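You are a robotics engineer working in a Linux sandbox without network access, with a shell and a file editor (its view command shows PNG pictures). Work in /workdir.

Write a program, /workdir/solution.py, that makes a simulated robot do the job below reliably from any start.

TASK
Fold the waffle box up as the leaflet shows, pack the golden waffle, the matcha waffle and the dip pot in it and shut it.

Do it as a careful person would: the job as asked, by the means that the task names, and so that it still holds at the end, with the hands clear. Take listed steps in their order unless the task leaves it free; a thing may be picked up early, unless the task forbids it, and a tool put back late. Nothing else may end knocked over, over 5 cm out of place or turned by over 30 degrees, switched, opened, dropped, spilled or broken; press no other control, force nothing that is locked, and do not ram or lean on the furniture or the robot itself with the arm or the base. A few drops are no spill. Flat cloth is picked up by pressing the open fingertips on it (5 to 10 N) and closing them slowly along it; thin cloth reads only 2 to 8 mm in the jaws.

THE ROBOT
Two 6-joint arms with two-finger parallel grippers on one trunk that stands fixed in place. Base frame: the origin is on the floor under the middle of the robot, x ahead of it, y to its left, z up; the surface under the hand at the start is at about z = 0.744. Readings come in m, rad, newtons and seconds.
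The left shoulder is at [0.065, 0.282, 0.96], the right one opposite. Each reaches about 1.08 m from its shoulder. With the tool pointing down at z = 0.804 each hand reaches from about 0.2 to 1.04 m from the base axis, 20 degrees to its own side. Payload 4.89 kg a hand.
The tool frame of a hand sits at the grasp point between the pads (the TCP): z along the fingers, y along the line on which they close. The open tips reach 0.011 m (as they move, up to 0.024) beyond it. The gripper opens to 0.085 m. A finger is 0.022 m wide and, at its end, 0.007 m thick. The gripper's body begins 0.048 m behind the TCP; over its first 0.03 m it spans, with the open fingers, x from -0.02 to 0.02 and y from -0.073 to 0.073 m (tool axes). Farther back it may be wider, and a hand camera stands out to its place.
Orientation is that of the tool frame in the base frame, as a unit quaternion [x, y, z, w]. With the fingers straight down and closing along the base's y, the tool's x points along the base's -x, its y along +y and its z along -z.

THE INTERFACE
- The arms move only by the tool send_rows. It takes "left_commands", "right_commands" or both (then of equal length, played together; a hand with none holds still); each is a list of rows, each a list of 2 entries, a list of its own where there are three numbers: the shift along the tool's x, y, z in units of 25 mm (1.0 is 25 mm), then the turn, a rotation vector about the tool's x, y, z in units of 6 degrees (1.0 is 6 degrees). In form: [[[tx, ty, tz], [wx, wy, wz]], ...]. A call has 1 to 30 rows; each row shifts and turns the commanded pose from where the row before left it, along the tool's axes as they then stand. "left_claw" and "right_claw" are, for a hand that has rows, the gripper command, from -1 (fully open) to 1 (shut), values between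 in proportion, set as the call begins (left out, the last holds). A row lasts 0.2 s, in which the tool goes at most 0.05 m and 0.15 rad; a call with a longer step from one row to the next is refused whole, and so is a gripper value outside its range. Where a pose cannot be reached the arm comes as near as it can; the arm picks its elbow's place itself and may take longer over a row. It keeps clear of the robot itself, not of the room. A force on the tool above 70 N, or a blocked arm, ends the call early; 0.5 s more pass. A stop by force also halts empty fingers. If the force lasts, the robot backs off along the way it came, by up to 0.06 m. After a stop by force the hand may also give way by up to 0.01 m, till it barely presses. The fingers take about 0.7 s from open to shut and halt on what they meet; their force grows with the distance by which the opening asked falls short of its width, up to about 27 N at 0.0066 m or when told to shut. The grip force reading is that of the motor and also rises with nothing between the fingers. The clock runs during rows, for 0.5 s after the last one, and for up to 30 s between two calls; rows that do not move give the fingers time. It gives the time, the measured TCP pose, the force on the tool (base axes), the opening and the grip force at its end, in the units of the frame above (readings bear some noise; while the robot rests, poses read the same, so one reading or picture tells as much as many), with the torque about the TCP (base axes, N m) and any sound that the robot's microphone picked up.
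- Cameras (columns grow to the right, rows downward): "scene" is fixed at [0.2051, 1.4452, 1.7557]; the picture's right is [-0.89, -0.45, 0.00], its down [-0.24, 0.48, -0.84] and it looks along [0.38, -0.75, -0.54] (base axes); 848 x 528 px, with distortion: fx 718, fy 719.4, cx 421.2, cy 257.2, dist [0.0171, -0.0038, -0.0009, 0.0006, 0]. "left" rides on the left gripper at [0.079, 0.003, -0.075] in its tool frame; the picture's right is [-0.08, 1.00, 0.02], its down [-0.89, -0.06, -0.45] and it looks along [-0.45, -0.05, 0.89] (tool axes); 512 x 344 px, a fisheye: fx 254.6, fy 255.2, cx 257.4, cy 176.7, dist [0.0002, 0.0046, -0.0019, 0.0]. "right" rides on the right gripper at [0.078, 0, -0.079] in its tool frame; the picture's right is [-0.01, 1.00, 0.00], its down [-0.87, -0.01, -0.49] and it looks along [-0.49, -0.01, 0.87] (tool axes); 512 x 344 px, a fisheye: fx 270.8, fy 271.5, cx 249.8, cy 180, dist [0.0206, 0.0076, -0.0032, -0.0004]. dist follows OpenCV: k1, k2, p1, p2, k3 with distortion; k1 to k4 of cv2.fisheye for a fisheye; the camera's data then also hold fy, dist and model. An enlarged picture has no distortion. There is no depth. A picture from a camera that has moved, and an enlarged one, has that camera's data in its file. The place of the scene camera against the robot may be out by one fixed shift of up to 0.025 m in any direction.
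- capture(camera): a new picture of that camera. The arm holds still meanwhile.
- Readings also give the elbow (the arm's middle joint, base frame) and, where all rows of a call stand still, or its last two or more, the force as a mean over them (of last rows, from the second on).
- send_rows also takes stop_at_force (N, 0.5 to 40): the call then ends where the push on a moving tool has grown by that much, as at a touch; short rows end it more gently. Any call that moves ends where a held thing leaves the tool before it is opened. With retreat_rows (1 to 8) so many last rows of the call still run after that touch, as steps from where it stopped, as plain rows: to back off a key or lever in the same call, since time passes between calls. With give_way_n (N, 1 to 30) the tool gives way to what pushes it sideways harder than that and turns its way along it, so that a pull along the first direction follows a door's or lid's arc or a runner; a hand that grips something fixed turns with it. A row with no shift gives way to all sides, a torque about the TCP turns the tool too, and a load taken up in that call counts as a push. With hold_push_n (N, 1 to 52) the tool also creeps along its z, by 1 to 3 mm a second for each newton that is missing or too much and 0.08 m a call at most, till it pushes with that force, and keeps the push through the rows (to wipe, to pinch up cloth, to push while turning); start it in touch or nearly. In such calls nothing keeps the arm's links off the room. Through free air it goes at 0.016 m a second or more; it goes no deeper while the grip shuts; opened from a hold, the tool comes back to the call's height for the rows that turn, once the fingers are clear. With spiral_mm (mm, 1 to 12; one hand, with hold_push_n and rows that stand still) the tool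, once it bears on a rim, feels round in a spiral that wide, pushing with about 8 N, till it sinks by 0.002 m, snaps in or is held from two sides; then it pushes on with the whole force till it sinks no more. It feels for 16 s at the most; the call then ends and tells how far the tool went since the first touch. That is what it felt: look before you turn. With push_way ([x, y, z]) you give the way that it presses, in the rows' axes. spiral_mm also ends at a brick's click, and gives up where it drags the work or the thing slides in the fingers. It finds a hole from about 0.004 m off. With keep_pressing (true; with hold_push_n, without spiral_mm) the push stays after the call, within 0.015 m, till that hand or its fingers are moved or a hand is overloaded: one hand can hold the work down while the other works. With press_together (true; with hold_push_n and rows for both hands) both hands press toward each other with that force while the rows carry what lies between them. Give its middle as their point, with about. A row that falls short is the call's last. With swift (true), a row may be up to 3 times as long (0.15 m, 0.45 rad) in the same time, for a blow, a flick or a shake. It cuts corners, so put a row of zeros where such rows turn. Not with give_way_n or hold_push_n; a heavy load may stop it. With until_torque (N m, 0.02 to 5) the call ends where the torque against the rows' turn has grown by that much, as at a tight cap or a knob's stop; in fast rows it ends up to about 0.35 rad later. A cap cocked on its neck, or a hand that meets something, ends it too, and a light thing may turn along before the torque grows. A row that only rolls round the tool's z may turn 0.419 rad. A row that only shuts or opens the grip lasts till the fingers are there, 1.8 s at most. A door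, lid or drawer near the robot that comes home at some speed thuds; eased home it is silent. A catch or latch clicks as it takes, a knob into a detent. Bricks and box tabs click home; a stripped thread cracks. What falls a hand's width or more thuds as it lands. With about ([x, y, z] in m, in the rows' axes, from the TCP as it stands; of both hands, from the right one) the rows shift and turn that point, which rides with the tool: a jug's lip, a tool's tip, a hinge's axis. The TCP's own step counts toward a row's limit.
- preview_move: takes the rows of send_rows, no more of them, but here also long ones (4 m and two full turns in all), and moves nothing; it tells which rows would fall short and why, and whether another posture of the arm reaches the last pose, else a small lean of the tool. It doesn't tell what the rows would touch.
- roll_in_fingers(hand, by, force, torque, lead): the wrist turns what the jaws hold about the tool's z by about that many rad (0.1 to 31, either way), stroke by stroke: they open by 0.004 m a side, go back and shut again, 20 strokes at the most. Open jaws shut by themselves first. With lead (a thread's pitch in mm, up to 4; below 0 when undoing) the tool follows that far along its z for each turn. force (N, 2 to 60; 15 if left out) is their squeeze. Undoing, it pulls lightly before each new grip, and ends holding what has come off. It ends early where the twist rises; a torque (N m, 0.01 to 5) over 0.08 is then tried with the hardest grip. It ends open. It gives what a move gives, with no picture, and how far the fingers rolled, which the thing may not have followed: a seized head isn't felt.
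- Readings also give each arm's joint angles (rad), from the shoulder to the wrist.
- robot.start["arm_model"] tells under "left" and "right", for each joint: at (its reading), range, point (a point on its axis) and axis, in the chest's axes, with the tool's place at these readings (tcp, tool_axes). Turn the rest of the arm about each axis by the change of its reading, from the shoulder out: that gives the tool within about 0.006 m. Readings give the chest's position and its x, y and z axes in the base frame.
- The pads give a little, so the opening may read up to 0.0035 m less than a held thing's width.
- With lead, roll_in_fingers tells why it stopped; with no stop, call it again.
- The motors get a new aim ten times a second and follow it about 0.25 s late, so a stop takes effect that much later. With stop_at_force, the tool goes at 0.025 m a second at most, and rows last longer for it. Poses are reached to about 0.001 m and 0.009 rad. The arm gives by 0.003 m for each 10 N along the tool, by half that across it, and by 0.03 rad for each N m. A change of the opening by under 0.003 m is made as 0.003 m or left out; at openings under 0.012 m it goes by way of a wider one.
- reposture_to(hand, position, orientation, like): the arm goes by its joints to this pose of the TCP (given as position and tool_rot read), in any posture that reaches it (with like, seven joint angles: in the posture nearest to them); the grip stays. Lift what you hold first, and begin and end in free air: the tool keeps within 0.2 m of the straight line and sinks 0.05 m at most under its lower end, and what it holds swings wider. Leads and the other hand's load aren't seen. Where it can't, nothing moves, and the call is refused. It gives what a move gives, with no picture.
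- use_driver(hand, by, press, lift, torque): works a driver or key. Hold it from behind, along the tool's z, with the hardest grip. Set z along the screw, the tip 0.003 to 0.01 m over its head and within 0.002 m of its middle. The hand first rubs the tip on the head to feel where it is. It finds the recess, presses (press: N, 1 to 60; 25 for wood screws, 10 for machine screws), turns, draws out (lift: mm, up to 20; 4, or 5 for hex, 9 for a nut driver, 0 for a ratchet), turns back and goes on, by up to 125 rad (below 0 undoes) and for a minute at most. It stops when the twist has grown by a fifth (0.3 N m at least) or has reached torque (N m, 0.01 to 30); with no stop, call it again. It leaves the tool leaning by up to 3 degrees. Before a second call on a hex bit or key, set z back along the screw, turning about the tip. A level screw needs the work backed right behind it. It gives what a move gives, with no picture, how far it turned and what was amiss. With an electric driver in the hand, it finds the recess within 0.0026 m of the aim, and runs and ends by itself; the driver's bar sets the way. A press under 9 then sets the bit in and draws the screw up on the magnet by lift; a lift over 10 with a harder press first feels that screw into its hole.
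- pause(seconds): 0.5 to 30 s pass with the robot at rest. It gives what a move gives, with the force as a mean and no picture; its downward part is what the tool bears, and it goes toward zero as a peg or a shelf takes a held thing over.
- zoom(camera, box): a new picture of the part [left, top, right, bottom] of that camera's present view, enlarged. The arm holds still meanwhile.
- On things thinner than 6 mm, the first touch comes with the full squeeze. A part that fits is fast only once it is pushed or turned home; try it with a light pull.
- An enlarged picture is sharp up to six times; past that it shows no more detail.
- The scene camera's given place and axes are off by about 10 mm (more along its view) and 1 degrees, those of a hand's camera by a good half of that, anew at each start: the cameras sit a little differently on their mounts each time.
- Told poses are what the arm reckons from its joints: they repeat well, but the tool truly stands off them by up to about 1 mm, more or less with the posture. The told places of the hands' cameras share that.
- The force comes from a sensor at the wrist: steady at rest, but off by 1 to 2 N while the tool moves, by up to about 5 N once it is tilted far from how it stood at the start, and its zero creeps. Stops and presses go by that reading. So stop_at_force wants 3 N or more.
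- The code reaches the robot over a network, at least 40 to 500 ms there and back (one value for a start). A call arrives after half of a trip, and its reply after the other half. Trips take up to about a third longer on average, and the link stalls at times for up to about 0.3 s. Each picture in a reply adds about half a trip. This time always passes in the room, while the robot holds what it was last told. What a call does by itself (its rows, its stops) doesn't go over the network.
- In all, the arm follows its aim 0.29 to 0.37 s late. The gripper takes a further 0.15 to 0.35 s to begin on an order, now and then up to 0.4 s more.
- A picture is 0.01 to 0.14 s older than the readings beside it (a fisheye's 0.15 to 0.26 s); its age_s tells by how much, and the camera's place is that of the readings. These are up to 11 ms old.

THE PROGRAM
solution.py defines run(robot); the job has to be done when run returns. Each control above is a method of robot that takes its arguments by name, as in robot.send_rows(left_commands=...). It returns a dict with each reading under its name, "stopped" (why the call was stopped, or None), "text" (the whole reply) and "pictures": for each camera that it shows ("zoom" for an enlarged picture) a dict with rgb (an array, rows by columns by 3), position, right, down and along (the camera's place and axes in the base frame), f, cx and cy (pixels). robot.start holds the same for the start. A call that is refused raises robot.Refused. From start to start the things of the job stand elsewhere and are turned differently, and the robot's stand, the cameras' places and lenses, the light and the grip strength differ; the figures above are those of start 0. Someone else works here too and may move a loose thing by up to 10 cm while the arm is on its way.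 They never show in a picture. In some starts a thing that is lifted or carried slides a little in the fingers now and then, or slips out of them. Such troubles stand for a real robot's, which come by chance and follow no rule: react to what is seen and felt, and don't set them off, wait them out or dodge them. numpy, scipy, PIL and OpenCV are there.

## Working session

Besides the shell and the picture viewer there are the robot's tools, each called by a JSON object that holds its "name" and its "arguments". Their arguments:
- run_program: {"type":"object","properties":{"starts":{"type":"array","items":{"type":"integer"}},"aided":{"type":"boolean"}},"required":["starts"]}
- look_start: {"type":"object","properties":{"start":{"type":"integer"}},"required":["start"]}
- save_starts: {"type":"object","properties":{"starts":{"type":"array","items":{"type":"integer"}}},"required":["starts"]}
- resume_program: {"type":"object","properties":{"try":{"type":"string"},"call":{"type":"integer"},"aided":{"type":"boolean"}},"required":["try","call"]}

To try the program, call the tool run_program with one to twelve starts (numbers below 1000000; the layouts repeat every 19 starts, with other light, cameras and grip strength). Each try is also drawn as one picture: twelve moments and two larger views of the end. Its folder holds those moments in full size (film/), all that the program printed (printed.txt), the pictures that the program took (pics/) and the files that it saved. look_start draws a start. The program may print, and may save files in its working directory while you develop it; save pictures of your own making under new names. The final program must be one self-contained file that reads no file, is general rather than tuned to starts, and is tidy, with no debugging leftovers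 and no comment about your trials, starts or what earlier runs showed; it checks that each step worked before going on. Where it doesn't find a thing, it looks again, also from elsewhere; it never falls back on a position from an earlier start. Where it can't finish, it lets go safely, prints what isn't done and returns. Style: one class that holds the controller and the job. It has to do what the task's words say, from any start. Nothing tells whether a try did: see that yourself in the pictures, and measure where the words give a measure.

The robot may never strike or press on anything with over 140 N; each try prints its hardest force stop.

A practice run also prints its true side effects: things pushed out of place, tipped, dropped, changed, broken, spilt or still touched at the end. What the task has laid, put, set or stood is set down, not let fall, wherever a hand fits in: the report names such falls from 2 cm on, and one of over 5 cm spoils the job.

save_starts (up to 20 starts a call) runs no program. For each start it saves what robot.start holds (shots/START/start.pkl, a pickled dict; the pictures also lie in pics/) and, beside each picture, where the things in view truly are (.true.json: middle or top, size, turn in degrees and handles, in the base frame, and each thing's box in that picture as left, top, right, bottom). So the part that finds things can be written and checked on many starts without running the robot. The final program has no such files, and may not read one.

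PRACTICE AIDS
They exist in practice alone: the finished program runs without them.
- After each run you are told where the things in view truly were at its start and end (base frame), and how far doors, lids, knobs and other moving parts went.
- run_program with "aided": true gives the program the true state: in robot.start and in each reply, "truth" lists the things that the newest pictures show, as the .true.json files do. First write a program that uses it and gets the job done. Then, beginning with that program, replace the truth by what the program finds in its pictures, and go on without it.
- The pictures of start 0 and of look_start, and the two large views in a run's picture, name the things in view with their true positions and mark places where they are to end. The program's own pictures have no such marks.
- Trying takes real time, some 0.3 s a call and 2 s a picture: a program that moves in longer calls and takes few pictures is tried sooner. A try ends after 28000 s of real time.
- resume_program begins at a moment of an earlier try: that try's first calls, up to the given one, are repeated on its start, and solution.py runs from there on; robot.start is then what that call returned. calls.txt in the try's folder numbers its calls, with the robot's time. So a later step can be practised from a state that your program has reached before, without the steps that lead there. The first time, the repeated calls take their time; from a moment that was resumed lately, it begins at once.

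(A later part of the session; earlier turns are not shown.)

```bash
cd /workdir && cat src/d_plan.py src/e_fold.py
```

```text
    # ------------------------------------------------------------------ sharing out the work

    @staticmethod
    def strokes(name, rows, width, rolls=(90, -90), shifts=(0,), hands=HANDS, leans=(0, -12, 12, -25, 25)):
        """The ways in which a hand can make a stroke across this panel's crease."""
        crease = level(np.r_[PANELS[name].hinge[:2], 0, heading(PANELS[name].out)])
        ways = [SimpleNamespace(hand=hand, frame=crease @ rigid(shift * Y), width=width, cost=abs(lean) / 3,
                                grip=turn(X, lean) @ turn(Z, roll) @ DOWN)
                for hand, roll, lean, shift in product(hands, rolls, leans, shifts)]
        for way in ways:
            way.poses = stroke(way, rows, width)
        return ways

    def room_for(self, shape, card, skip):
        """Room at each pose of an arm whose first balls (skip) may touch the card; 25 is plenty."""
        table, *room = self.room_blocks()
        gaps = [self.clearance(shape, room), 2 * self.clearance(shape, self.food_blocks()),
                3 * self.clearance(shape, [table], skip=6), 3 * self.clearance(shape, card, skip=skip)]
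        return np.minimum(np.min(gaps, 0), 25)

    def rank(self, ways, card):
        """The ways, the best first. A way may have partners, one of which the other hand is to take."""
        for way in ways:
            way.shape = arm_shape(way.hand, self.box @ np.array(way.poses), way.width)
            way.room = self.room_for(way.shape, card, 12).min()
            if hasattr(way, 'partners'):
                way.partner = self.rank(way.partners, card)[0]
                way.room = min(way.room, way.partner.room, 2 * arm_gaps(way.shape, way.partner.shape).min())
        return sorted(ways, key=lambda way: way.cost - way.room)

    def held_angles(self, hold):
        """The angles that change when the box is held down so: held by its lid, the tray tips up."""
        tipped = max(self.angles['floor'], self.angles['back wall'] + self.angles['lid'] - 3)
        return {'floor': tipped, 'back wall': -3, 'lid': 0} if hold is ON_LID else {}

    def pair(self, ways, hold, folded, least):
        """The best way together with a pose in which the other hand holds the box, and their score."""
        held = self.held_angles(hold)
        before, after = self.card_blocks(**held), self.card_blocks(**held, **folded)
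        ways = self.rank(ways, [block for block, moved in zip(before, after) if (block[0] == moved[0]).all()])
        best = SimpleNamespace(score=least, room=-np.inf)
        for hand in OTHER[ways[0].hand], ways[0].hand:
            own = [way for way in ways if way.hand != hand and way.room - way.cost + 5 > best.score]
            if not own:
                continue
            poses = np.array([inv(self.box) @ self.pose(hand)] + [rigid(spot) @ pose for spot in hold.spots for pose in HOLDS])
            tips = poses[:, :3, 3] + TIP[2] * poses[:, :3, 2]
            shape = arm_shape(hand, self.box @ poses, 0)
            room = self.room_for(shape, before + after, 6)
            costs = norm(tips - hold.spots.mean(0), axis=1) / 30 + 4 * (1 + poses[:, 2, 2])
            costs += self.retries * np.random.default_rng(self.retries).random(len(poses)) * 9
            costs[0] = -5 if self.holder and self.holder.hand == hand and self.holder.hold is hold else np.inf
            for way in own:
                off_line = abs(apply(inv(way.frame), tips)[:, 1]) / 4 if hold is ON_LID else 0
                total = costs + way.cost + off_line
                hopeful = np.flatnonzero(np.minimum(room, way.room) - total > best.score)
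                if len(hopeful):
                    gaps = arm_gaps(SimpleNamespace(centres=shape.centres[hopeful], radii=shape.radii), way.shape)
                    gaps = np.minimum(np.minimum(gaps, room[hopeful]), way.room)
                    scores = gaps - total[hopeful] - 2 * np.maximum(10 - gaps, 0)
                    k = scores.argmax()
                    if scores[k] > best.score:
                        best = SimpleNamespace(score=scores[k], room=gaps[k], way=way,
                                               hold=poses[hopeful[k]] if hopeful[k] else None)
                        best.why = way.room, room[hopeful[k]], hopeful[k]  #dbg
        return best

    def team_up(self, ways, hold, **folded):
        """Choose a way, and hold the box down with the other hand, clear of it and of the folded card."""
        plan = self.make_room(lambda least: self.pair(ways, hold, folded, least))
        self.note('team %s room %.0f cost %.0f hold %d' % (plan.way.hand, plan.room, plan.way.cost, plan.hold is not None), *(['(%.0f %.0f %d)' % plan.why] if plan.room < 15 else []))  #dbg
        hand = plan.way.hand
        if plan.hold is None:
            self.bear_down(OTHER[hand], hold.force)
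        else:
            self.let_go()
            self.park(hand)
            held = self.held_angles(hold)
            self.press(OTHER[hand], plan.hold, vec(0, -35, 125) if held else 65 * Z, hold.force)
            self.holder = SimpleNamespace(hand=OTHER[hand], hold=hold, free={name: self.angles[name] for name in held})
            self.angles.update(held)
            self.find_held_box(hand)
        return plan.way

    def find_held_box(self, hand):
        before = self.box
        self.inspect(hand)
        if abs(apply(self.box - before, PANELS['floor'].corners)).max() > 20:
            self.let_go()
            raise RuntimeError('the box has moved')

    def press(self, hand, pose, offset, force):
        """Come down from an offset on card that the shut fingers touch in this pose, and push on it."""
        self.travel(hand, self.box @ rigid(offset) @ pose, 0)
        self.run_path(hand, [rigid(6 * unit(offset)) @ pose], stop_at_force=7)
        outward = unit((self.aim[hand][:3, 3] - ARM_BASE * MIRROR[hand]) * (1, 1, 0)) @ self.box[:3, :3]
        self.run_path(hand, [pose, rigid(-force / 2.4 * (Z + 0.18 * outward)) @ pose], step=4)
        self.bear_down(hand, force)

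    def bear_down(self, hand, force):
        """Bring a hand's push to this force, straight down."""
        for _ in range(3):
            excess = self.force(hand) - force * Z
            if norm(excess) > 3 and excess[2] > -0.8 * force:
                self.nudge(hand, excess * (0.3, 0.3, 0.4))
        self.log('press', hand)  #dbg
        if self.force(hand)[2] < force / 2:
            raise RuntimeError(f'the {hand} hand finds nothing to press on')

    def lift_off(self, hand, height=80):
        """Ease a hand's push and raise it, as far as the room allows."""
        self.move({hand: [rigid(self.pose(hand)[:3, 3] + 3 * Z, self.aim[hand][:3, :3])]}, step=8, wait=0)
        poses = np.array([rigid(up * Z) @ self.aim[hand] for up in np.linspace(0, height, 9)])
        gaps = self.clearance(arm_shape(hand, poses, self.width(hand)), self.room_blocks()[1:])
        self.move({hand: poses[np.cumprod(gaps >= min(gaps[0], 0)) > 0][-1:]})

    def let_go(self):
        if self.holder:
            hand = self.holder.hand
            self.park(OTHER[hand])
            self.angles.update(self.holder.free)
            self.holder = None
            self.lift_off(hand)

    def awkwardness(self, place):
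        """Grows as a place of the box lies far from an arm, askew to the table or near the counter."""
        reach = max(norm(apply(level(place), 60 * Y) - ARM_BASE * MIRROR[hand]) for hand in HANDS)
        along = apply(inv(level(self.corner)) @ level(place), 65 * Y)[1]
        return reach / 15 + abs(wrap(place[3] - self.corner[3], 180)) / 10 + max(0, 720 - along) / 25

    def other_places(self):
        """Places along the table's edge that the box can be slid to, the handiest first."""
        outline = vec(*product((-0.5, 0, 0.5), (-0.5, 0.5), (0, 1)))
        things = [apply(level(food.place), outline * food.size) for food in self.foods.values()]
        things = np.concatenate(things + [apply(level(self.leaflet), np.linspace(-Y, Y, 12) * LEAFLET_WIDTH / 2)])
        card = self.card_blocks()

        def gap(place):
            return block_gaps(apply(self.box @ inv(level(place)), things), card).min()

        borne, margins = np.r_[PANELS['floor'].corners, [200 * Y]], vec(18, 18, 18, 18, 45)
        places, least = [], min(12, gap(self.place) - 2)
        for along, skew in product(range(300, 1000, 40), (-24, -12, 0, 12, 24)):
            yaw = skew + 90 - 90 * self.far
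            middle = apply(level(self.corner), vec((margins - borne @ turn(Z, yaw)[0]).max(), along, 0))
            place = np.r_[middle[:2], self.place[2], self.place[3] + wrap(self.corner[3] + yaw - self.place[3])]
            if gap(place) > 35 and min(map(gap, np.linspace(self.place, place, 9))) > least:
                places.append(place)
        return sorted(places, key=self.awkwardness)

    def make_room(self, planner):
        """The planner's best plan. If it is cramped here and less so elsewhere, slide the box there first."""
        present, goal = planner(-40).score, None
        if self.angles[self.near + ' side'] > 70:
            here, holder, best = self.place, self.holder, present - self.awkwardness(self.place) + 7
            self.holder = None
            for self.place in self.other_places():
                least = max(best + self.awkwardness(self.place), min(present, 18), -40)
                score = planner(least).score if least < 24 else least
                if score > least:
                    best, goal = score - self.awkwardness(self.place), self.place
            self.place, self.holder = here, holder
        if goal is not None:
            self.note('move by', goal - self.place, 'from %.0f' % present)  #dbg
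            self.slide_box(goal)
        plan = planner(-40)
        if plan.room < 0:
            raise RuntimeError('the hands have no room for it')
        return plan

    def slide_box(self, goal):
        """Pinch the near side and slide the box to another place."""
        self.let_go()
        start = self.place.copy()
        moves = [inv(self.box) @ level(place) for place in np.linspace(start, goal, 8)]
        ways = self.strokes(self.near + ' side', [(1, 85, 0), (1, 34 if self.packed else 28, 0)], 0, shifts=(0, -30, 30))
        for way in ways:
            way.poses += [move @ way.poses[1] for move in moves]
        way = self.rank(ways, [])[0]
        self.note('slide %s room %.0f cost %.0f' % (way.hand, way.room, way.cost))  #dbg
        if way.room < 0:
            raise RuntimeError('no hand can slide the box')
        self.park(OTHER[way.hand])
        self.find_held_box(way.hand)
        self.travel(way.hand, self.box @ way.poses[0], 40)
        self.run_path(way.hand, [way.poses[1]], stop_at_force=5)
        self.set_grip(way.hand, 0)
        self.run_path(way.hand, way.poses[2:], step=12)
        self.place += goal - start
        self.set_grip(way.hand, 40)
        self.nudge(way.hand, 60 * Z)
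        self.find_held_box(way.hand)

    # ------------------------------------------------------------------ folding

    def sweep(self, way, rows, width=0, **options):
        self.run_path(way.hand, stroke(way, rows, width), **options)
        self.trace(way, width)  #dbg

    def enter(self, way, row, width=0):
        """Come to the first row of a stroke through free air."""
        self.travel(way.hand, self.box @ stroke(way, [row], width)[0], width)

    def reached(self, way, width=0):
        """(distance outside the crease, height) of the working spot."""
        return apply(inv(way.frame), self.spot(way.hand, working_spot(way, width)))[::2]

    def load(self, way):
        """(outward, upward) force on the working hand."""
        return (self.force(way.hand) @ way.frame[:3, :3])[::2]

    def feel_edge(self, way, distance, force):
        """Press the outer pad on the table and against the card's edge, this far outside the crease.

        Trues up the way by what is felt, and returns how far the hand aims into the card.
        """
        out, up = distance + 7, -2.5
        self.enter(way, (out, 70, 6), way.width)
        self.sweep(way, [(out, 8, 6)], way.width, stop_at_force=6)
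        for _ in range(3):
            self.sweep(way, [(out, up, 6)], way.width, step=3)
            if self.load(way)[1] > 2:
                break
            up -= 2
        way.frame = way.frame @ rigid((np.clip(self.reached(way, way.width)[1] + 0.6, -2, 2)) * Z)
        up = -1.6 if self.load(way)[1] > 2 else -3
        self.sweep(way, [(out - 2, up, 6), (distance - 2.5, up, 6)], way.width, step=3)
        out = distance - 2.5
        for _ in range(3):
            if self.load(way)[0] < 0.85 * force:
                out -= min(4, (force - self.load(way)[0]) / 2.4)
                self.sweep(way, [(out, up, 6)], way.width, step=3)
        felt = self.reached(way, way.width)[0]
        if self.load(way)[0] < 0.6 * force:
            raise RuntimeError("the pad doesn't feel the card's edge")
        way.frame = way.frame @ rigid((felt - distance) * X)
        return felt - out

    def fold_up(self, name, hold, top=None, seconds=0):
        """Lift a flat panel by its edge and fold it over; press it on to the top angle to set the crease."""
        panel = PANELS[name]
        outs, alongs = ((panel.corners - panel.hinge) @ turn(Z, heading(panel.out))).T[:2]
        depth, ends = outs.max(), alongs[outs > outs.max() - 1]

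        def lifting(angle, preload=4.5):
            radius = depth - np.interp(angle, (55, 80, 105), (preload, 4.5, 10))
            return *chain((radius, angle), (1.5, angle - 90), (np.interp(angle, (0, 90), (0.8, 1.3)), -90)), 6

        def creasing(angle):
            return *chain((depth - 10 - 7 * cos(angle), angle), (1.5, angle - 90), (7, 0), (1.3, -90)), 0

        def pressed_to():
            out, up = self.reached(way)
            return heading(vec(out - 7, up - 0.2)) + 2

        rows = [(depth + 7, 70, 6), (depth + 7, 0, 6), lifting(60), lifting(120), (-20, 22, 0)]
        ways = self.strokes(name, rows, 45, shifts=ends.mean() + np.ptp(ends) * vec(0, -0.27, 0.27))
        way = self.team_up(ways, hold, **{name: top or 120})
        preload = 8
        if self.angles[name] < 12:
            preload = self.feel_edge(way, depth, (15 if hold is ON_FLOOR else 12) + 4 * self.retries) + 1.5
            self.sweep(way, [lifting(angle, preload) for angle in range(4, 53, 12)]
                       + [lifting(35, 2), lifting(20, -2), (depth + 7, 8, 6)], 45)
        elif self.angles[name] < 50:
            self.enter(way, rows[0], 45)
        if self.angles[name] < 50:
            self.sweep(way, [(depth + 5, 0, 6), lifting(0, 0)], 45, step=15)
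            self.sweep(way, [lifting(angle, preload) for angle in range(0, 121, 10)], 45, wait=2)
            self.sweep(way, [*((*chain((depth - 8, angle)), 6) for angle in range(105, 44, -15)), (depth, 75, 6)], 45)
            self.angles[name] = 62
        if top:
            self.enter(way, (depth + 12, 75, 0))
            self.sweep(way, [(depth + 12, 20, 0), *map(creasing, np.linspace(60, top, 9))], wait=2)
            aim = top
            for _ in range(4):
                if pressed_to() < top - 1.5:
                    aim += min(top - pressed_to(), 5)
                    self.sweep(way, [creasing(aim)])
            for share in (0.15, 0.25, 0.6):
                self.pause(share * seconds)
                self.note('pressed to %.1f' % pressed_to())  #dbg
                if pressed_to() > top + 0.7:
                    aim += top - pressed_to()
                    self.sweep(way, [creasing(aim)], wait=0)
            self.sweep(way, [*map(creasing, np.linspace(top, 80, 6)), (25, 85, 0)])
            self.angles[name] = 88
        self.check(way.hand, name, 75 if top else 45)

    def fold_ear(self, name):
        """Swing an ear of a standing side round into the box, far enough for it to stay, and right the side."""
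        sx, sy = np.sign(PANELS[name].hinge[:2])
        arms = {hand: apply(inv(self.box), ARM_BASE * MIRROR[hand]) for hand in HANDS}

        def pushing(way, angle, gap=0, height=15):
            along, normal = vec(-sx * sin(angle), sy * cos(angle), 0), vec(sx * cos(angle), sy * sin(angle), 0)
            rotation = (turn(np.cross(Z, arms[way.hand]), np.interp(angle, (0, 120), (way.lean, way.late_lean)))
                        @ turn(np.cross(Z, normal), 15) @ turn(Z, way.roll) @ DOWN)
            return fingertip(vec(sx * 91.5, sy * 73.3, height) + 45 * along + (1.5 + gap) * normal, normal, rotation)

        ways = [SimpleNamespace(hand=hand, roll=roll, lean=lean, late_lean=late_lean, width=0,
                                cost=lean / 5 + late_lean / 3 + abs(cos(roll)))
                for hand, roll, (lean, late_lean) in product(HANDS, range(0, 360, 45),
                                                             ((0, 0), (15, 0), (0, 12), (15, 12), (25, 12), (8, 24)))]
        for way in ways:
            way.poses = [pushing(way, -30, 12, 85), pushing(way, -30, 12), *(pushing(way, a) for a in (20, 60, 105, 148))]
        way = self.team_up(ways, ON_FLOOR, **{name: 148})
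        self.travel(way.hand, self.box @ way.poses[0], 0)
        self.run_path(way.hand, [way.poses[1]], stop_at_force=6)
        self.run_path(way.hand, [pushing(way, angle) for angle in range(-30, 91, 15)], stop_at_force=15)
        self.log('ear 90', way.hand)  #dbg
        self.run_path(way.hand, [pushing(way, angle) for angle in np.linspace(100, 148, 5)])
        self.pause(6)
        self.log('ear top', way.hand)  #dbg
        beside = [rigid(-55 * sy * Y) @ pushing(way, 0, gap, height) for gap, height in ((18, 42), (-2.5, 42), (18, 85))]
        self.run_path(way.hand, [*(pushing(way, angle) for angle in range(130, -31, -20)), beside[0]])
        self.log('ear off', way.hand)  #dbg
        self.run_path(way.hand, [beside[1]], step=4, wait=4)
        self.log('side', way.hand)  #dbg
        self.run_path(way.hand, [beside[0]], step=2, wait=0)
        self.run_path(way.hand, [beside[2]])
        self.angles[name] = 85
        self.check(way.hand, name, 55)

    def break_wall(self, names, bends, rest):
        """Scoop up the far edge of a wall and the two panels on it, and bend them through these angles."""
        lengths = [abs(PANELS[name].corners[2, 1] - PANELS[name].hinge[1]) for name in names]
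        edge = sum(lengths)
        under = [(edge - inward, up, tilt) for inward, up, tilt in (
            (3.7, 4.6, 14), (4.7, 10.6, 24), (6.7, 17.6, 36), (9.7, 23.6, 48), (15.7, 27.6, 55), (27.7, 30.6, 55))]
        arc = scooping(lengths - 21 * Z, bends)
        away = [(edge + 11, arc[0][1], 40), (edge + 11, arc[0][1] + 60, 30)]
        ways = self.strokes(names[0], [(edge + 7, 70, 6), (edge + 7, 0, 6), *under[2::2], *arc[::-4], *away], 45)
        way = self.team_up(ways, ON_FLOOR, **dict(zip(names, bends[-1])))
        self.feel_edge(way, edge, 11 + 3 * self.retries)
        self.angles.update(zip(names, rest))
        self.sweep(way, under, 45)
        self.sweep(way, arc, 45, step=20)
        self.sweep(way, arc[::-1] + away, 45, step=20)
        self.check(way.hand, names[0], 20)

    def roll_front(self, names):
        """Stand the front wall up, roll it over the ears and push its tabs into their slots."""
        over = [(130, 110, 30), (130, 40, 35), (96.5, 36, 50)]
        for wall, bend, tilt in ((33, 18, 50), (50, 24, 42), (62, 32, 34), (70, 42, 26), (76, 57, 18), (81, 75, 10),
                                 (84, 92, 4)):
            over.append((*chain((53.1, wall), (6.7, wall + 0.45 * bend), (45, wall + bend), (1.5, wall + bend - 90),
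                                (11, -tilt)), tilt))
        if self.angles['wall top'] + self.angles['inner wall'] > 55:
            over = [(95, 110, 20), (95, 22, 20), (55, 30, 12), (14, 46, 4), (9, 61, 4), (-5, 66, 4), (-28, 65, 4)]
        down = [(-36, 57, 4), (-40, 45, 4), (-41, 33, 2), (-39, 22, 0), (-35, 14, -4), (-29, 14, -4)]
        ways = self.strokes('front wall', over[::2] + down[2::2] + [(-10, 8, -4)], 0, rolls=(0, 180))
        way = self.team_up(ways, ON_FLOOR, **dict(zip(names, (88, 50, 60))))
        self.enter(way, over[0])
        self.angles.update(zip(names, (48, 50, 35)))
        self.sweep(way, over[1:], step=20)
        self.sweep(way, down, step=5)
        # The tabs rub on the floor: push them over it with a lift, then ease off and draw them down.
        aim, across = down[-1][0], 0
        for force in (14, 19, 22, *np.arange(24, 40, 0.7)):
            aim += np.clip((force + self.load(way)[0]) / 2.2, 0, 7)
            self.sweep(way, [(aim, min(self.reached(way)[1] + 2.5, 23), -4)], step=1.2, wait=2)
            out = self.reached(way)[0]
            across += out > -19
            if self.clicks > 1 or out > -2 or (force < 20 and self.load(way)[0] > -3.5):
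                break
            if across > 2:
                self.sweep(way, [(out + 4.5, 17, -4), (out + 4.5, 7, -4), (out + 2, 13, -4)], step=2, wait=3)
                aim, across = out + 2, 0
                if self.clicks > 1:
                    break
        self.sweep(way, [(-32, 20, -4), (-32, 90, 0)], step=10)
        if self.clicks:
            self.angles.update(zip(names, (89.5, 81, 98)))
        self.check(way.hand, 'front wall', 78)
        self.angles.update(zip(names, (89.5, 81, 98)))
```

```bash
cd /workdir && cat src/f_pack.py src/g_run.py src/dbg.py
```

```text
    # ------------------------------------------------------------------ packing

    def grasps(self, food, frame, slack=24, rise=35, off_middle=0):
        """The poses on a food that lies in this frame, by hand, grip and spin; those that score above 0 will do."""
        width, spins = food.size[1], range(0, 360, 15 if food.name == 'dip pot' else 180)
        grips = [tool(vec(off_middle, 0, 4 + 8 * cos(lean) + 11 * sin(lean) + abs(sin(cant)) * (width / 2 + 7)),
                      turn(X, cant) @ turn(Y, lean) @ turn(Z, roll) @ DOWN, Z * (tip_length(width) - 8))
                 for lean, cant, roll in GRIPS]
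        frames = np.array([[rigid(up * Z) @ frame @ level(vec(0, 0, 0, spin)) for up in (0, rise)] for spin in spins])
        poses = frames @ np.array(grips)[:, None, None]
        rooms = np.reshape([self.room_for(arm_shape(hand, poses, width + slack), self.card_blocks()[1:], 0)
                            for hand in HANDS], (2, len(GRIPS), len(spins), 2)).min(3)
        rows = np.reshape([stances(hand, np.concatenate(poses[:, :, 0])) for hand in HANDS], (*rooms.shape, 7))
        return SimpleNamespace(poses=poses[:, :, 0], frames=frames[:, 0], stances=rows, rise=rise, width=width + slack,
                               scores=rooms + 20 * np.sign(rooms - 2) - abs(GRIPS) @ vec((0.2,), (0.5,), (0,)))

    @staticmethod
    def best_grip(picks, puts):
        """The score of the best grip that does for both ends with little turning between them, and those ends."""
        change = picks.stances[:, :, :, None] - puts.stances[:, :, None]
        scores = np.minimum(picks.scores[:, :, :, None], puts.scores[:, :, None])
        scores -= np.maximum(scores, 0) * np.tanh(0.8 * norm(change[..., 3:6], axis=-1) + abs(change[..., 6]) / 1000)
        hand, grip, *spins = np.unravel_index(scores.argmax(), scores.shape)
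        return scores.max(), *(SimpleNamespace(hand=HANDS[hand], pose=end.poses[grip, spin], frame=end.frames[spin],
                                               rise=end.rise, width=end.width) for end, spin in zip((picks, puts), spins))

    def free_frames(self, food):
        """Frames on bare table in which the food could be set down, in easy reach."""
        blocks = self.room_blocks()[1:] + self.card_blocks() + self.food_blocks()
        spots = self.table_top(70)[4:, 1:4].reshape(-1, 3)
        spots = spots[np.min([block_gaps(spots + up * Z, blocks) for up in (0, 60, 120)], 0) > 80]
        spots = sorted(spots, key=lambda spot: max(norm(spot - ARM_BASE * MIRROR[hand]) for hand in HANDS))
        return [level(np.r_[spot, yaw]) for spot in spots[:7] for yaw in range(0, 180, 180 if food.name == 'dip pot' else 30)]

    def grip_force(self, hand):
        readings = []
        for _ in range(4):
            self.pause(0.5)
            readings.append(self.reply[hand + '_grasp_force'])
        return np.mean(readings)

    def grip_gently(self, hand, food):
        """Creep up on a food's width, since jaws that meet it at speed crush it; then tighten a little."""
        step = 0.4 if food.name == 'dip pot' else 3.1
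        for opening in food.size[1] + np.arange(2, -8, -step):
            if step < 3:  # the jaws make so small a change only by way of a wider opening
                self.set_grip(hand, opening + 4)
            self.set_grip(hand, opening)
            if self.grip_force(hand) > 0.4:
                break
        else:
            raise RuntimeError('the jaws find nothing')
        for squeeze in (3.2, 6.4):
            self.set_grip(hand, opening - squeeze)
            if self.grip_force(hand) > 2:
                break
        self.note('touch at %.1f, squeeze %.1f, %.1f N' % (opening, squeeze, self.reply[hand + '_grasp_force']))  #dbg

    def lower(self, hand, pose):
        """Go down to a pose in the base frame, slowly enough not to dent a food that is in the way."""
        self.run_path(hand, [inv(self.box) @ pose], step=1, stop_at_force=3.5)

    def take_hold(self, food, pick):
        hand = pick.hand
        self.park(OTHER[hand])
        self.travel(hand, rigid(pick.rise * Z) @ pick.pose, pick.width)
        shift = self.food_shift(hand, food, pick.frame)
        if shift is None or norm(shift) > 8 + 4 * self.retries:
            raise RuntimeError(f'the {food.name} has moved')
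        self.lower(hand, pick.pose)
        self.grip_gently(hand, food)

    def set_down(self, put, shift=0):
        """Lower the food from above its place, less its shift in the fingers, and let go of it."""
        pose = rigid(1.5 * Z - shift) @ put.pose
        self.move({put.hand: [rigid(put.rise * Z) @ pose]})
        with suppress(RuntimeError):
            self.lower(put.hand, pose)
        landed = self.pose(put.hand)[2, 3] < pose[2, 3] + 10
        if landed:
            self.set_grip(put.hand, put.width)
            self.carried = None
        self.move({put.hand: [rigid(put.rise * Z) @ pose]}, step=10)
        if not landed:
            raise RuntimeError('something is in the way of the food')

    def carry(self, food, pick, put):
        """Take a food from one place to another. If that goes wrong, put it back."""
        hand = pick.hand
        self.take_hold(food, pick)
        self.carried = SimpleNamespace(size=food.size, pose=inv(pick.pose) @ pick.frame)
        try:
            self.nudge(hand, pick.rise * Z, step=8)
            self.travel(hand, rigid(put.rise * Z) @ put.pose)
            if self.grip_force(hand) < 0.3:
                raise RuntimeError(f'the {food.name} has slipped out')
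            shift = self.food_shift(hand, food, self.pose(hand) @ self.carried.pose)
            along = put.frame[:3, 0]
            self.set_down(put, 0 if shift is None else along * (shift @ along))
        finally:
            if self.carried and self.grip_force(hand) > 0.3:
                self.travel(hand, rigid(pick.rise * Z) @ pick.pose)
                self.set_down(pick)
            self.carried = None

    def turn_waffle(self, food):
        """Push or rake one end of a waffle round the other with a fingertip, so that a hand can take it."""
        def ease(frame):
            return max(self.grasps(food, frame, off_middle=off).scores.max() - off / 2 for off in (0, 30))

        things = self.room_blocks()[1:] + self.food_blocks()
        outline = vec(*product((-0.5, 0, 0.5), (-0.5, 0.5), (0, 1))) * food.size
        ways, before = [], ease(level(food.place))
        for end, side, angle in product((-1, 1), (-1, 1), (25, 45, 60, 75)):
            pivot, spot = -45 * end * X, vec(end * (food.size[0] / 2 - 13), side * food.size[1] / 2, 0)
            frames = [level(food.place) @ tool(pivot, turn(Z, -end * side * part), pivot) for part in np.linspace(0, angle, 5)]
            swept = np.concatenate([apply(frame, outline) for frame in frames[1:]])
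            gain = ease(frames[-1]) - before
            if gain < 0 or block_gaps(swept, things).min() < 8 or apply(inv(level(self.corner)), swept)[:, 0].min() < 15:
                continue
            frames = np.array(frames)
            points, normals = frames[:, :3, 3] + frames[:, :3, :3] @ spot, side * frames[:, :3, 1]
            for hand, swing, tilt, roll in product(HANDS, range(-165, 181, 15), (0, 25, 40, 55), (0, 180)):
                rotation = turn(Z, heading(normals[2]) + swing) @ turn(Y, tilt) @ turn(Z, roll) @ DOWN
                low = 4 + tilt / 8
                overreach = (WAFFLE_HEIGHT - low) * np.maximum(normals @ rotation[:, 2], 0) / cos(tilt)
                poses = [fingertip(points[k] + (gap + overreach[k]) * normals[k] + (up + 11 * sin(tilt)) * Z, normals[k], rotation)
                         for k, gap, up in ((0, 0, 40), (0, 8 - tilt / 6, low), *product(range(1, 5), (0,), (low,)), (4, 0, 40))]
                shape = arm_shape(hand, poses, 0)
                if self.room_for(shape, [], 0).min() > 0:
                    ways.append(SimpleNamespace(hand=hand, poses=poses, shape=shape, swept=swept,
                                                cost=tilt / 10 + 3 * abs(sin(swing)) - gain))
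                    ways[-1].turned = frames[-1], (angle, swing, tilt)  #dbg
        if not ways:
            raise RuntimeError(f'no hand reaches the {food.name}')
        ways = sorted(ways, key=lambda way: way.cost)[:30]

        def planner(_):
            card = self.card_blocks()
            for way in ways:
                way.room = min(self.room_for(way.shape, card, 0).min(), block_gaps(way.swept, card).min() - 8)
                way.score = way.room + 15 * np.sign(way.room) - (way.cost - ways[0].cost) / 2
            return max(ways, key=lambda way: way.score)

        way = self.make_room(planner)
        self.note('turn %s room %.0f cost %.0f' % (way.hand, way.room, way.cost - before), way.turned[1])  #dbg
        self.turned = way.turned[0]  #dbg
        self.park(OTHER[way.hand])
        self.travel(way.hand, way.poses[0], 0)
        self.lower(way.hand, way.poses[1])
        self.move({way.hand: way.poses[2:-1]}, step=3, stop_at_force=5)
        self.log('turned', way.hand)  #dbg
        self.nudge(way.hand, 35 * Z)

    def bring_in_reach(self, food):
        """Slide the box out of the way, or draw a waffle nearer by its end, or else turn it."""
        def planner(_):
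            room = max(self.grasps(food, level(food.place), off_middle=off).scores.max() - off / 3 for off in offsets)
            return SimpleNamespace(score=room, room=room)

        offsets = (0,) if food.name == 'dip pot' else (0, 30)
        with suppress(RuntimeError):
            self.make_room(planner)
        if food.name == 'dip pot' or self.grasps(food, level(food.place)).scores.max() > 0:
            return
        picks = self.grasps(food, level(food.place), off_middle=30)
        score, pick, _ = self.best_grip(picks, picks)
        if score < 0:
            return self.turn_waffle(food)
        draws = [rigid(turn(Z, bearing) @ vec(60, 0, 2)) for bearing in range(0, 360, 30)]
        draw = max(draws, key=lambda draw: min(
            self.grasps(food, draw @ level(food.place), off_middle=30).scores.flat[picks.scores.argmax()] + 15,
            self.grasps(food, draw @ level(food.place)).scores.max()))
        self.note('draw', pick.hand, '%.0f' % score, draw[:2, 3])  #dbg
        self.take_hold(food, pick)
        self.move({pick.hand: [draw @ pick.pose]}, step=3, stop_at_force=5)
        self.set_grip(pick.hand, pick.width)
        self.nudge(pick.hand, pick.rise * Z)
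        food.place[:2] += draw[:2, 3]

    def pack(self, name):
        """Set a food down in the box; first turn it or move it on the table if no one grip does for that."""
        self.let_go()
        for _ in range(6):
            food = self.find_food(name)
            if self.lies_in_box(food):
                return self.find_packed(self.nearest(food.place[:3]), name)
            if name == 'dip pot':
                edge = min(self.far * other.place[0] - other.size[1] / 2 for other in self.packed.values())
                across = max(edge - food.size[1] / 2 - 6, (edge - PACKING_SPAN - 1) / 2)
            else:
                across = -22 if self.packed else 20
            slot = vec(self.far * across, 2, 3, 90)
            picks, puts = self.grasps(food, level(food.place)), self.grasps(food, self.box @ level(slot), 8, 70)
            score, pick, put = self.best_grip(picks, puts)
            self.note('direct %s %.0f pick %.0f put %.0f' % (pick.hand, score, picks.scores.max(), puts.scores.max()))  #dbg
            if picks.scores.max() < 0:
                self.bring_in_reach(food)
                continue
            goal = puts
            for stage in [self.grasps(food, frame) for frame in self.free_frames(food) if score < 15]:
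                staged = 0.7 * min(self.best_grip(picks, stage)[0], 0.7 * self.best_grip(stage, puts)[0])
                if staged > score:
                    score, goal = staged, stage
            if score < 0:
                break
            _, pick, put = self.best_grip(picks, goal)
            self.note('stage %s %.0f' % (pick.hand, score)) if goal is not puts else 0  #dbg
            self.carry(food, pick, put)
            food.place = np.r_[put.frame[:3, 3], heading(put.frame[:, 0])]
            if goal is puts:
                return self.find_packed(put.hand, name)
        raise RuntimeError(f"the {name} can't be brought to the box")

    def lies_in_box(self, food):
        return abs(apply(inv(self.box), food.place[:3])).max() < 75

    def find_packed(self, hand, name):
        """Make sure by sight that a food lies on the box's floor, and note where."""
        self.inspect(hand)
        views = []
        for distance in (240, 290, 200):
            views.append(self.look(hand, apply(self.box, vec(*product((-70, 0, 70), (-55, 0, 55), (10,)))), distance, views))
            food = self.spot_food(views[-1], name, 3)
            if food and self.lies_in_box(food):
                self.note('packed', food.size, self.food_error(name, level(food.place)))  #dbg
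                food.size = (self.foods.pop(name, None) or self.packed[name]).size
                food.place = np.r_[apply(inv(self.box), food.place[:3]), food.place[3] - self.place[3]]
                self.note('  at', food.place)  #dbg
                self.packed[name] = food
                return food
        raise RuntimeError(f'the {name} is not in the box')

    def push_aside(self, name):
        """Push a waffle in the box to the far side, to make room for what comes next."""
        food = self.packed[name]
        start = self.far * food.place[0] - food.size[1] / 2 - 7 - 27 * abs(cos(food.place[3]))
        end = PACKING_SPAN - 2 - sum(other.size[1] for other in self.packed.values())
        rows = [(-80.5 - edge, up, 0) for edge, up in ((start, 75), (start, 5.5), (end, 5.5), (end - 6, 5.5), (end - 6, 75))]
        ways = self.strokes(self.near + ' side', rows, 0, rolls=(0, 180), shifts=(-self.far * food.place[1],), leans=(0,))
        for way in ways:
            way.width = 40
        way = self.rank(ways, self.card_blocks())[0]
        if self.retries or way.room < 2:
            way = self.team_up(ways, ON_WALL)
        else:
            self.park(OTHER[way.hand])
        self.travel(way.hand, self.box @ way.poses[0], way.width)
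        self.lower(way.hand, self.box @ way.poses[1])
        self.move({way.hand: [self.box @ way.poses[2]]}, step=1.2, stop_at_force=3.5)
        self.log('pushed', way.hand)  #dbg
        self.nudge(way.hand, -6 * self.far * X)
        self.nudge(way.hand, 70 * Z)
        food.place[0] = self.far * (end + food.size[1] / 2)
        food = self.find_packed(way.hand, name)
        if self.far * food.place[0] - food.size[1] / 2 < end - 4:
            raise RuntimeError(f'the {name} leaves no room')

    # ------------------------------------------------------------------ shutting

    def raise_lid(self, names):
        """Lift the open lid till its creases keep it high enough for a hand to get behind it."""
        wall, lid = self.angles['back wall'], self.angles['lid']
        if wall + lid > 55:
            return
        arc = [(out, max(up, 8), tilt) for out, up, tilt in scooping((53.2, 125), [(wall - 6, lid), (66, lid + 8), (90, 35)])]
        away = [(arc[0][0] + 70, arc[0][1], 55), (arc[0][0] + 80, arc[0][1] + 40, 45)]
        way = self.team_up(self.strokes('back wall', away + arc[::-3], 75), ON_WALL, **dict(zip(names, (90, 35))))
        self.enter(way, away[1], 75)
        self.angles.update(zip(names, (50, 15)))
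        self.sweep(way, away[:1] + arc, 75, step=20)
        self.pause(10)
        self.sweep(way, arc[::-1] + away, 75, step=20)
        self.check(way.hand, 'back wall', 35, 'lid')

    def shut(self, names):
        """With the open hand astride the back corner, bring the lid down; tuck the flap in with the other."""
        def astride(lid):
            return 1.8, 44.2, 90 - lid + np.degrees(np.arcsin(12 * sin(lid) / 75))

        def tucking(way, lid, flap):
            out, up = chain((153, 180), (53.2, 90), (142.9, 90 - lid), (28, 90 - lid - flap), (1.5, 180 - lid - flap))
            normal = vec(-cos(lid + flap), 0, sin(lid + flap))
            return way.frame @ fingertip(vec(out, 0, up), normal, turn(Y, 45) @ way.grip)

        if self.angles['lid'] > 84:
            return
        self.raise_lid(names)
        under = [(190, 60, 62), (112.4, 26.6, 62), (75.2, 46.2, 60), (30.2, 50.7, 58)]
        ways = self.strokes('back wall', [*under, *map(astride, (35, 60, 90)), (20, 100, 9)], 75)
        for way in ways:
            way.partners = self.strokes('front wall', [(55, 125, 45), (24, 66, 45), (60, 110, 45)], 0, (0, 180), hands=[OTHER[way.hand]])
            for partner in way.partners:
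                partner.poses[1:1] = [tucking(partner, 68, 40), tucking(partner, 76, 108)]
        rear = self.team_up(ways, ON_WALL, **dict(zip(names, (90, 55))))
        front = rear.partner
        self.enter(rear, under[0], 75)
        self.angles.update(zip(names, (90, 55)))
        self.sweep(rear, [*under[1:], *map(astride, (35, 45, 55))], 75, step=15)
        self.holder = None
        self.lift_off(front.hand, 12)
        self.nudge(front.hand, -50 * Y)
        self.travel(front.hand, self.box @ front.poses[0])
        self.sweep(rear, [astride(68)], 75)
        self.log('68', rear.hand)  #dbg
        self.run_path(front.hand, [tucking(front, 68, flap) for flap in (40, 55, 70, 90, 108)], step=8)
        self.log('tuck', front.hand)  #dbg
        stopped = self.move({front.hand: [self.box @ tucking(front, lid, 108) for lid in range(69, 77)],
                             rear.hand: self.box @ np.array(stroke(rear, map(astride, range(69, 77)), 75))})
        self.log('in', front.hand)  #dbg
        self.log('in', rear.hand)  #dbg
        if stopped:
            raise RuntimeError(f'the arms stopped: {stopped}')
        self.run_path(front.hand, front.poses[-2:], step=15)
        self.sweep(rear, map(astride, range(77, 92)), 75, stop_at_force=12)
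        self.angles.update(zip(names, (89, 91, 88)))
        self.pause(20)
        self.log('held', rear.hand)  #dbg
        self.nudge(rear.hand, vec(0, 6, 10), step=2)
        self.sweep(rear, [(20, 100, 9)], 75)
        self.pause(5)
        self.check(rear.hand, 'lid', 84, 'back wall')

    # ------------------------------------------------------------------ the job

    def back_off(self):
        """Take both hands away from the work, the one that holds the box last."""
        for hand in HANDS:
            if not self.holder or hand != self.holder.hand:
                with suppress(RuntimeError):
                    if self.spot(hand)[2] < 110:
                        self.lift_off(hand)
                with suppress(RuntimeError):
                    self.park(hand)
        self.let_go()

    def attempt(self, step, subject, *arguments):
        """Do a step; if it goes wrong, back off, see how things stand and try again."""
        self.subject = subject
        for self.retries in range(4):
            self.note('STEP', step.__name__, subject)  #dbg
            try:
                if self.retries:
                    self.back_off()
                    self.park('right')
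                    self.inspect('left', *(name for name in np.ravel(subject) if name in PANELS))
                return step(subject, *arguments)
            except RuntimeError as error:
                self.note('TROUBLE', error)  #dbg
                trouble = error
        raise trouble

    def steps(self):
        """The leaflet's folds in its order, then the packing and the lid."""
        near, far = self.near, OTHER[self.near]
        return [*((self.fold_up, side + ' side', ON_FLOOR, 151, 12) for side in (near, far)),
                *((self.fold_ear, f'{side} {end} ear') for end in ('back', 'front') for side in (far, near)),
                (self.break_wall, FRONT, [(15, 7, 15), (72, 12, 15)], (33, 3, 8)),
                (self.roll_front, FRONT),
                (self.break_wall, BACK, [(15, 5, 12), (66, 5, 15), (90, 25, 15)], (30, 5, 12)),
                *((self.fold_up, side + ' wing', ON_LID, 161, 6) for side in (near, far)),
                (self.fold_up, 'flap', ON_LID),
                *((step, name) for name in FOODS[:2] for step in (self.pack, self.push_aside)),
                (self.pack, FOODS[2]),
                (self.shut, BACK)]

    def run(self):
        """Do the job and leave the hands clear; tell what isn't done, if anything."""
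        undone = None
        try:
            self.survey()
            undone = self.steps()
            while undone:
                self.attempt(*undone[0])
                del undone[0]
        except RuntimeError as error:
            words = [f"{step.__name__.replace('_', ' ')} ({', '.join(np.ravel(subject))})" for step, subject, *_ in undone or ()]
            print(f"Gave up because {error}. Not done: {'; '.join(words) or 'the whole job'}.")
        self.back_off()


def run(robot):
    WaffleBoxJob(robot).run()


import pickle, time, traceback
np.set_printoptions(suppress=True, linewidth=200, precision=1)
_f = open('log.txt', 'w'); VERBOSE = False
def _note(s, *a): print('%.0f' % s.reply.get('time_s', 0), *a, file=_f, flush=True)
def _heard(s):
    ex = [l for l in s.reply['text'].split('\n') if l and not l.startswith(('left_', 'right_', 'chest', 'time_s', 'stops so')) and 'joints allow' not in l]
    if ex: s.note('>>', [e[:150] for e in ex])
def _truth(s, name, r=None):
    for t in (r or s.reply).get('truth', []):
        if t['name'] == name: return t
def _box_error(s):
    t = s.truth('waffle box')
    if not t: return ''
    return 'true-est %s yaw %.1f t%g' % (apply(inv(s.box), np.array(t['centre']) * 1e3) - 1.5 * Z, wrap(t['yaw'] - s.place[3]), t['tilt'])
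def _true_angles(s):
    return ' '.join(''.join(w[0] for w in t['name'].split()[2:]).upper() + '=%g' % t['now'] for t in sorted(s.reply.get('truth', []), key=lambda t: t['name']) if 'now' in t and abs(t['now'] - s.last.get(t['name'], 0)) > .7 and not s.last.update({t['name']: t['now']}))
def _log(s, tag, h, spot=TIP):
    s.note(tag, h[0], 'at', s.spot(h, spot), 'err', (s.pose(h) - s.aim[h])[:3, 3] @ s.box[:3, :3], 'F', s.force(h), 'w%.1f' % s.width(h), s.true_angles(), s.box_error())
def _keep(s, view):
    s.kept = getattr(s, 'kept', 0) + 1
    state = {k: v for k, v in s.__dict__.items() if k not in ('robot', 'reply', 'lens', 'mask')}
    v = dict(view.__dict__); v.pop('rgb'); v['lens'] = dict(v['lens'])
    pickle.dump((v, state, s.reply.get('truth')), open('view%03d.pkl' % s.kept, 'wb'))
    s.note('view', s.kept, view.camera)
for _k, _v in dict(note=_note, heard_log=_heard, truth=_truth, box_error=_box_error, true_angles=_true_angles, log=_log, keep=_keep, last={}).items():
    setattr(WaffleBoxJob, _k, _v)

def run(robot):
    s = WaffleBoxJob(robot)
    if 'STATE_' in globals():
        import base64, zlib
        s.__dict__.update(pickle.loads(zlib.decompress(base64.b64decode(STATE_)))); s.angles = {**dict.fromkeys(PANELS, 0), **s.angles}; s.retries = 0; s.pause(0.5)
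        if s.holder: s.holder.hold = next((h for h in (ON_LID, ON_WALL) if hasattr(s.holder, 'hold') and np.array_equal(h.spots, s.holder.hold.spots)), ON_FLOOR)
    try: trial(s)
    except Exception as e: s.note('EXC', repr(e), [(f.name, f.lineno) for f in traceback.extract_tb(e.__traceback__)[2:]])
ROOMS_=[[[749.0, 220.0, 744.0, -37.0], [636.7, -574.4, 744.0, 2.0], [995.9, 163.4, 744.0, -13.8]], [[839.0, 11.0, 741.0, 169.0], [593.5, -650.4, 741.0, 1.0], [1024.9, -15.9, 741.0, -9.1]], [[812.0, 155.0, 748.0, 7.0], [997.9, -439.7, 748.0, 33.0], [1068.1, 319.8, 748.0, 34.5]], [[778.0, -195.0, 748.0, -24.0], [519.5, -725.8, 748.0, -7.5], [1050.3, -45.6, 748.0, -21.8]], [[775.0, 21.0, 741.0, -175.0], [596.0, -668.6, 741.0, 0.5], [1006.0, -180.5, 741.0, 4.2]], [[829.0, 152.0, 734.0, 31.0], [714.0, -547.0, 734.0, 11.5], [1058.5, 101.3, 734.0, 14.9]], [[777.0, 12.0, 732.0, -2.0], [604.2, -712.2, 732.0, -2.5], [962.9, -20.4, 732.0, -5.5]], [[702.0, 353.0, 733.0, 53.0], [904.6, -147.4, 733.0, 39.5], [858.1, 542.9, 733.0, 41.0]], [[786.0, 224.0, 745.0, 158.0], [650.0, -580.0, 745.0, 1.5], [1000.0, 150.0, 745.0, 1.0]], [[703.0, 255.0, 741.0, 20.0], [930.0, -350.0, 741.0, 29.0], [994.9, 341.5, 741.0, 44.0]], [[805.0, 22.0, 732.0, 149.0], [451.6, -680.2, 732.0, -12.5], [960.5, -159.5, 732.0, -21.1]], [[760.0, 197.0, 733.0, 12.0], [703.2, -558.7, 733.0, 11.0], [1038.8, 46.6, 733.0, -4.8]], [[779.0, -97.0, 738.0, 157.0], [456.4, -810.0, 738.0, -11.5], [1008.6, -226.4, 738.0, -12.6]], [[849.0, -61.0, 749.0, 157.0], [518.9, -774.1, 749.0, -11.0], [1025.0, -254.6, 749.0, -27.5]], [[752.0, 183.0, 742.0, 29.0], [689.8, -560.8, 742.0, 6.5], [1120.5, 126.0, 742.0, 8.4]], [[809.0, 232.0, 735.0, 155.0], [763.0, -507.8, 735.0, 10.5], [1144.9, 171.8, 735.0, 10.9]], [[756.0, -2.0, 745.0, -1.0], [677.1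, -598.1, 745.0, 7.0], [1012.1, 15.0, 745.0, 3.2]], [[827.0, 318.0, 739.0, 36.0], [787.3, -422.5, 739.0, 15.0], [1042.5, 231.4, 739.0, 21.0]], [[754.0, 427.0, 742.0, 77.0], [898.5, -88.9, 742.0, 42.5], [880.6, 605.7, 742.0, 35.8]]]
def true_foods(s,r=None):
    for n in FOODS:
        t=s.truth(n,r)
        if t: s.foods[n]=SimpleNamespace(name=n,place=vec(t['centre'][0]*1e3,t['centre'][1]*1e3,t['foot_top_z'][0]*1e3,t['yaw']),size=np.array(t['size'])*1e3)
def true_place(s):
    t=s.truth('waffle box'); s.place=np.r_[np.array(t['centre'])*1e3-1.5*Z,t['yaw']]; s.place[:3]=apply(s.box,.8*Y)
def cheat(s):
    for h in HANDS: s.view(h,s.robot.start['pictures'][h])
    true_place(s); true_foods(s)
    _,s.corner,s.leaflet=map(np.array,min(ROOMS_,key=lambda r:norm(r[0][:2]-s.place[:2])+abs(wrap(r[0][3]-s.place[3]))))
    s.corner[2]=s.leaflet[2]=s.place[2]
def _trace(s, way, w):
    s.note(' sw', way.hand[0], s.reached(way, w), 'F', s.load(way), s.true_angles(), *(['H', s.force(s.holder.hand), s.box_error()[8:]] if VERBOSE and s.holder else []))
def truth_angles(s, r=None):
    out = {}
    for t in (r or s.reply).get('truth', []):
        if 'now' in t: out[t['name'][11:].replace('lid wing', 'wing').replace('lid flap', 'flap')] = t['now']
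    return out
def _angle_error(s, names):
    a = truth_angles(s)
    return ' '.join('%s %.0f/%s' % (''.join(w[0] for w in n.split()).upper(), s.angles[n], '%.0f' % a[n] if n in a else '?') for n in names)
WaffleBoxJob.angle_error = _angle_error
def _food_error(s, name, pose):
    t = s.truth(name)
    if not t: return name[0] + ':?'
    return '%s: true-est %s yaw %.0f t%g %s' % (name[0], apply(inv(pose), np.r_[t['centre'][:2], t['foot_top_z'][0]] * 1e3), wrap(t['yaw'] - heading(pose[:, 0]), 180), t['tilt'], np.int32(np.array(t['size']) * 1e3 + .5))
WaffleBoxJob.food_error = _food_error
WaffleBoxJob.trace = _trace
def why(s, ways, n=2):
    table, *room = s.room_blocks(); out = []
    for h in HANDS:
      for w in [w for w in s.rank(ways, s.card_blocks()) if w.hand == h][:n]:
        g = lambda b, k: (block_gaps(w.shape.centres[:, k:], b) - w.shape.radii[k:])
        f = lambda a, k=0: '%.0f@%s' % (a.min(), ','.join(str(i + (k if j else 0)) for j, i in enumerate(np.unravel_index(a.argmin(), a.shape))))
        out.append('%s c%.0f: sp %s leaf %s ctr %s tab %s card %s' % (w.hand[0], w.cost, f(w.shape.spare), f(g(room[:1], 0)), f(g(room[1:], 0)), f(g([table], 6), 6), f(g(s.card_blocks(), 12), 12)))
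    return '\n    ' + '\n    '.join(out) + '\n'
```

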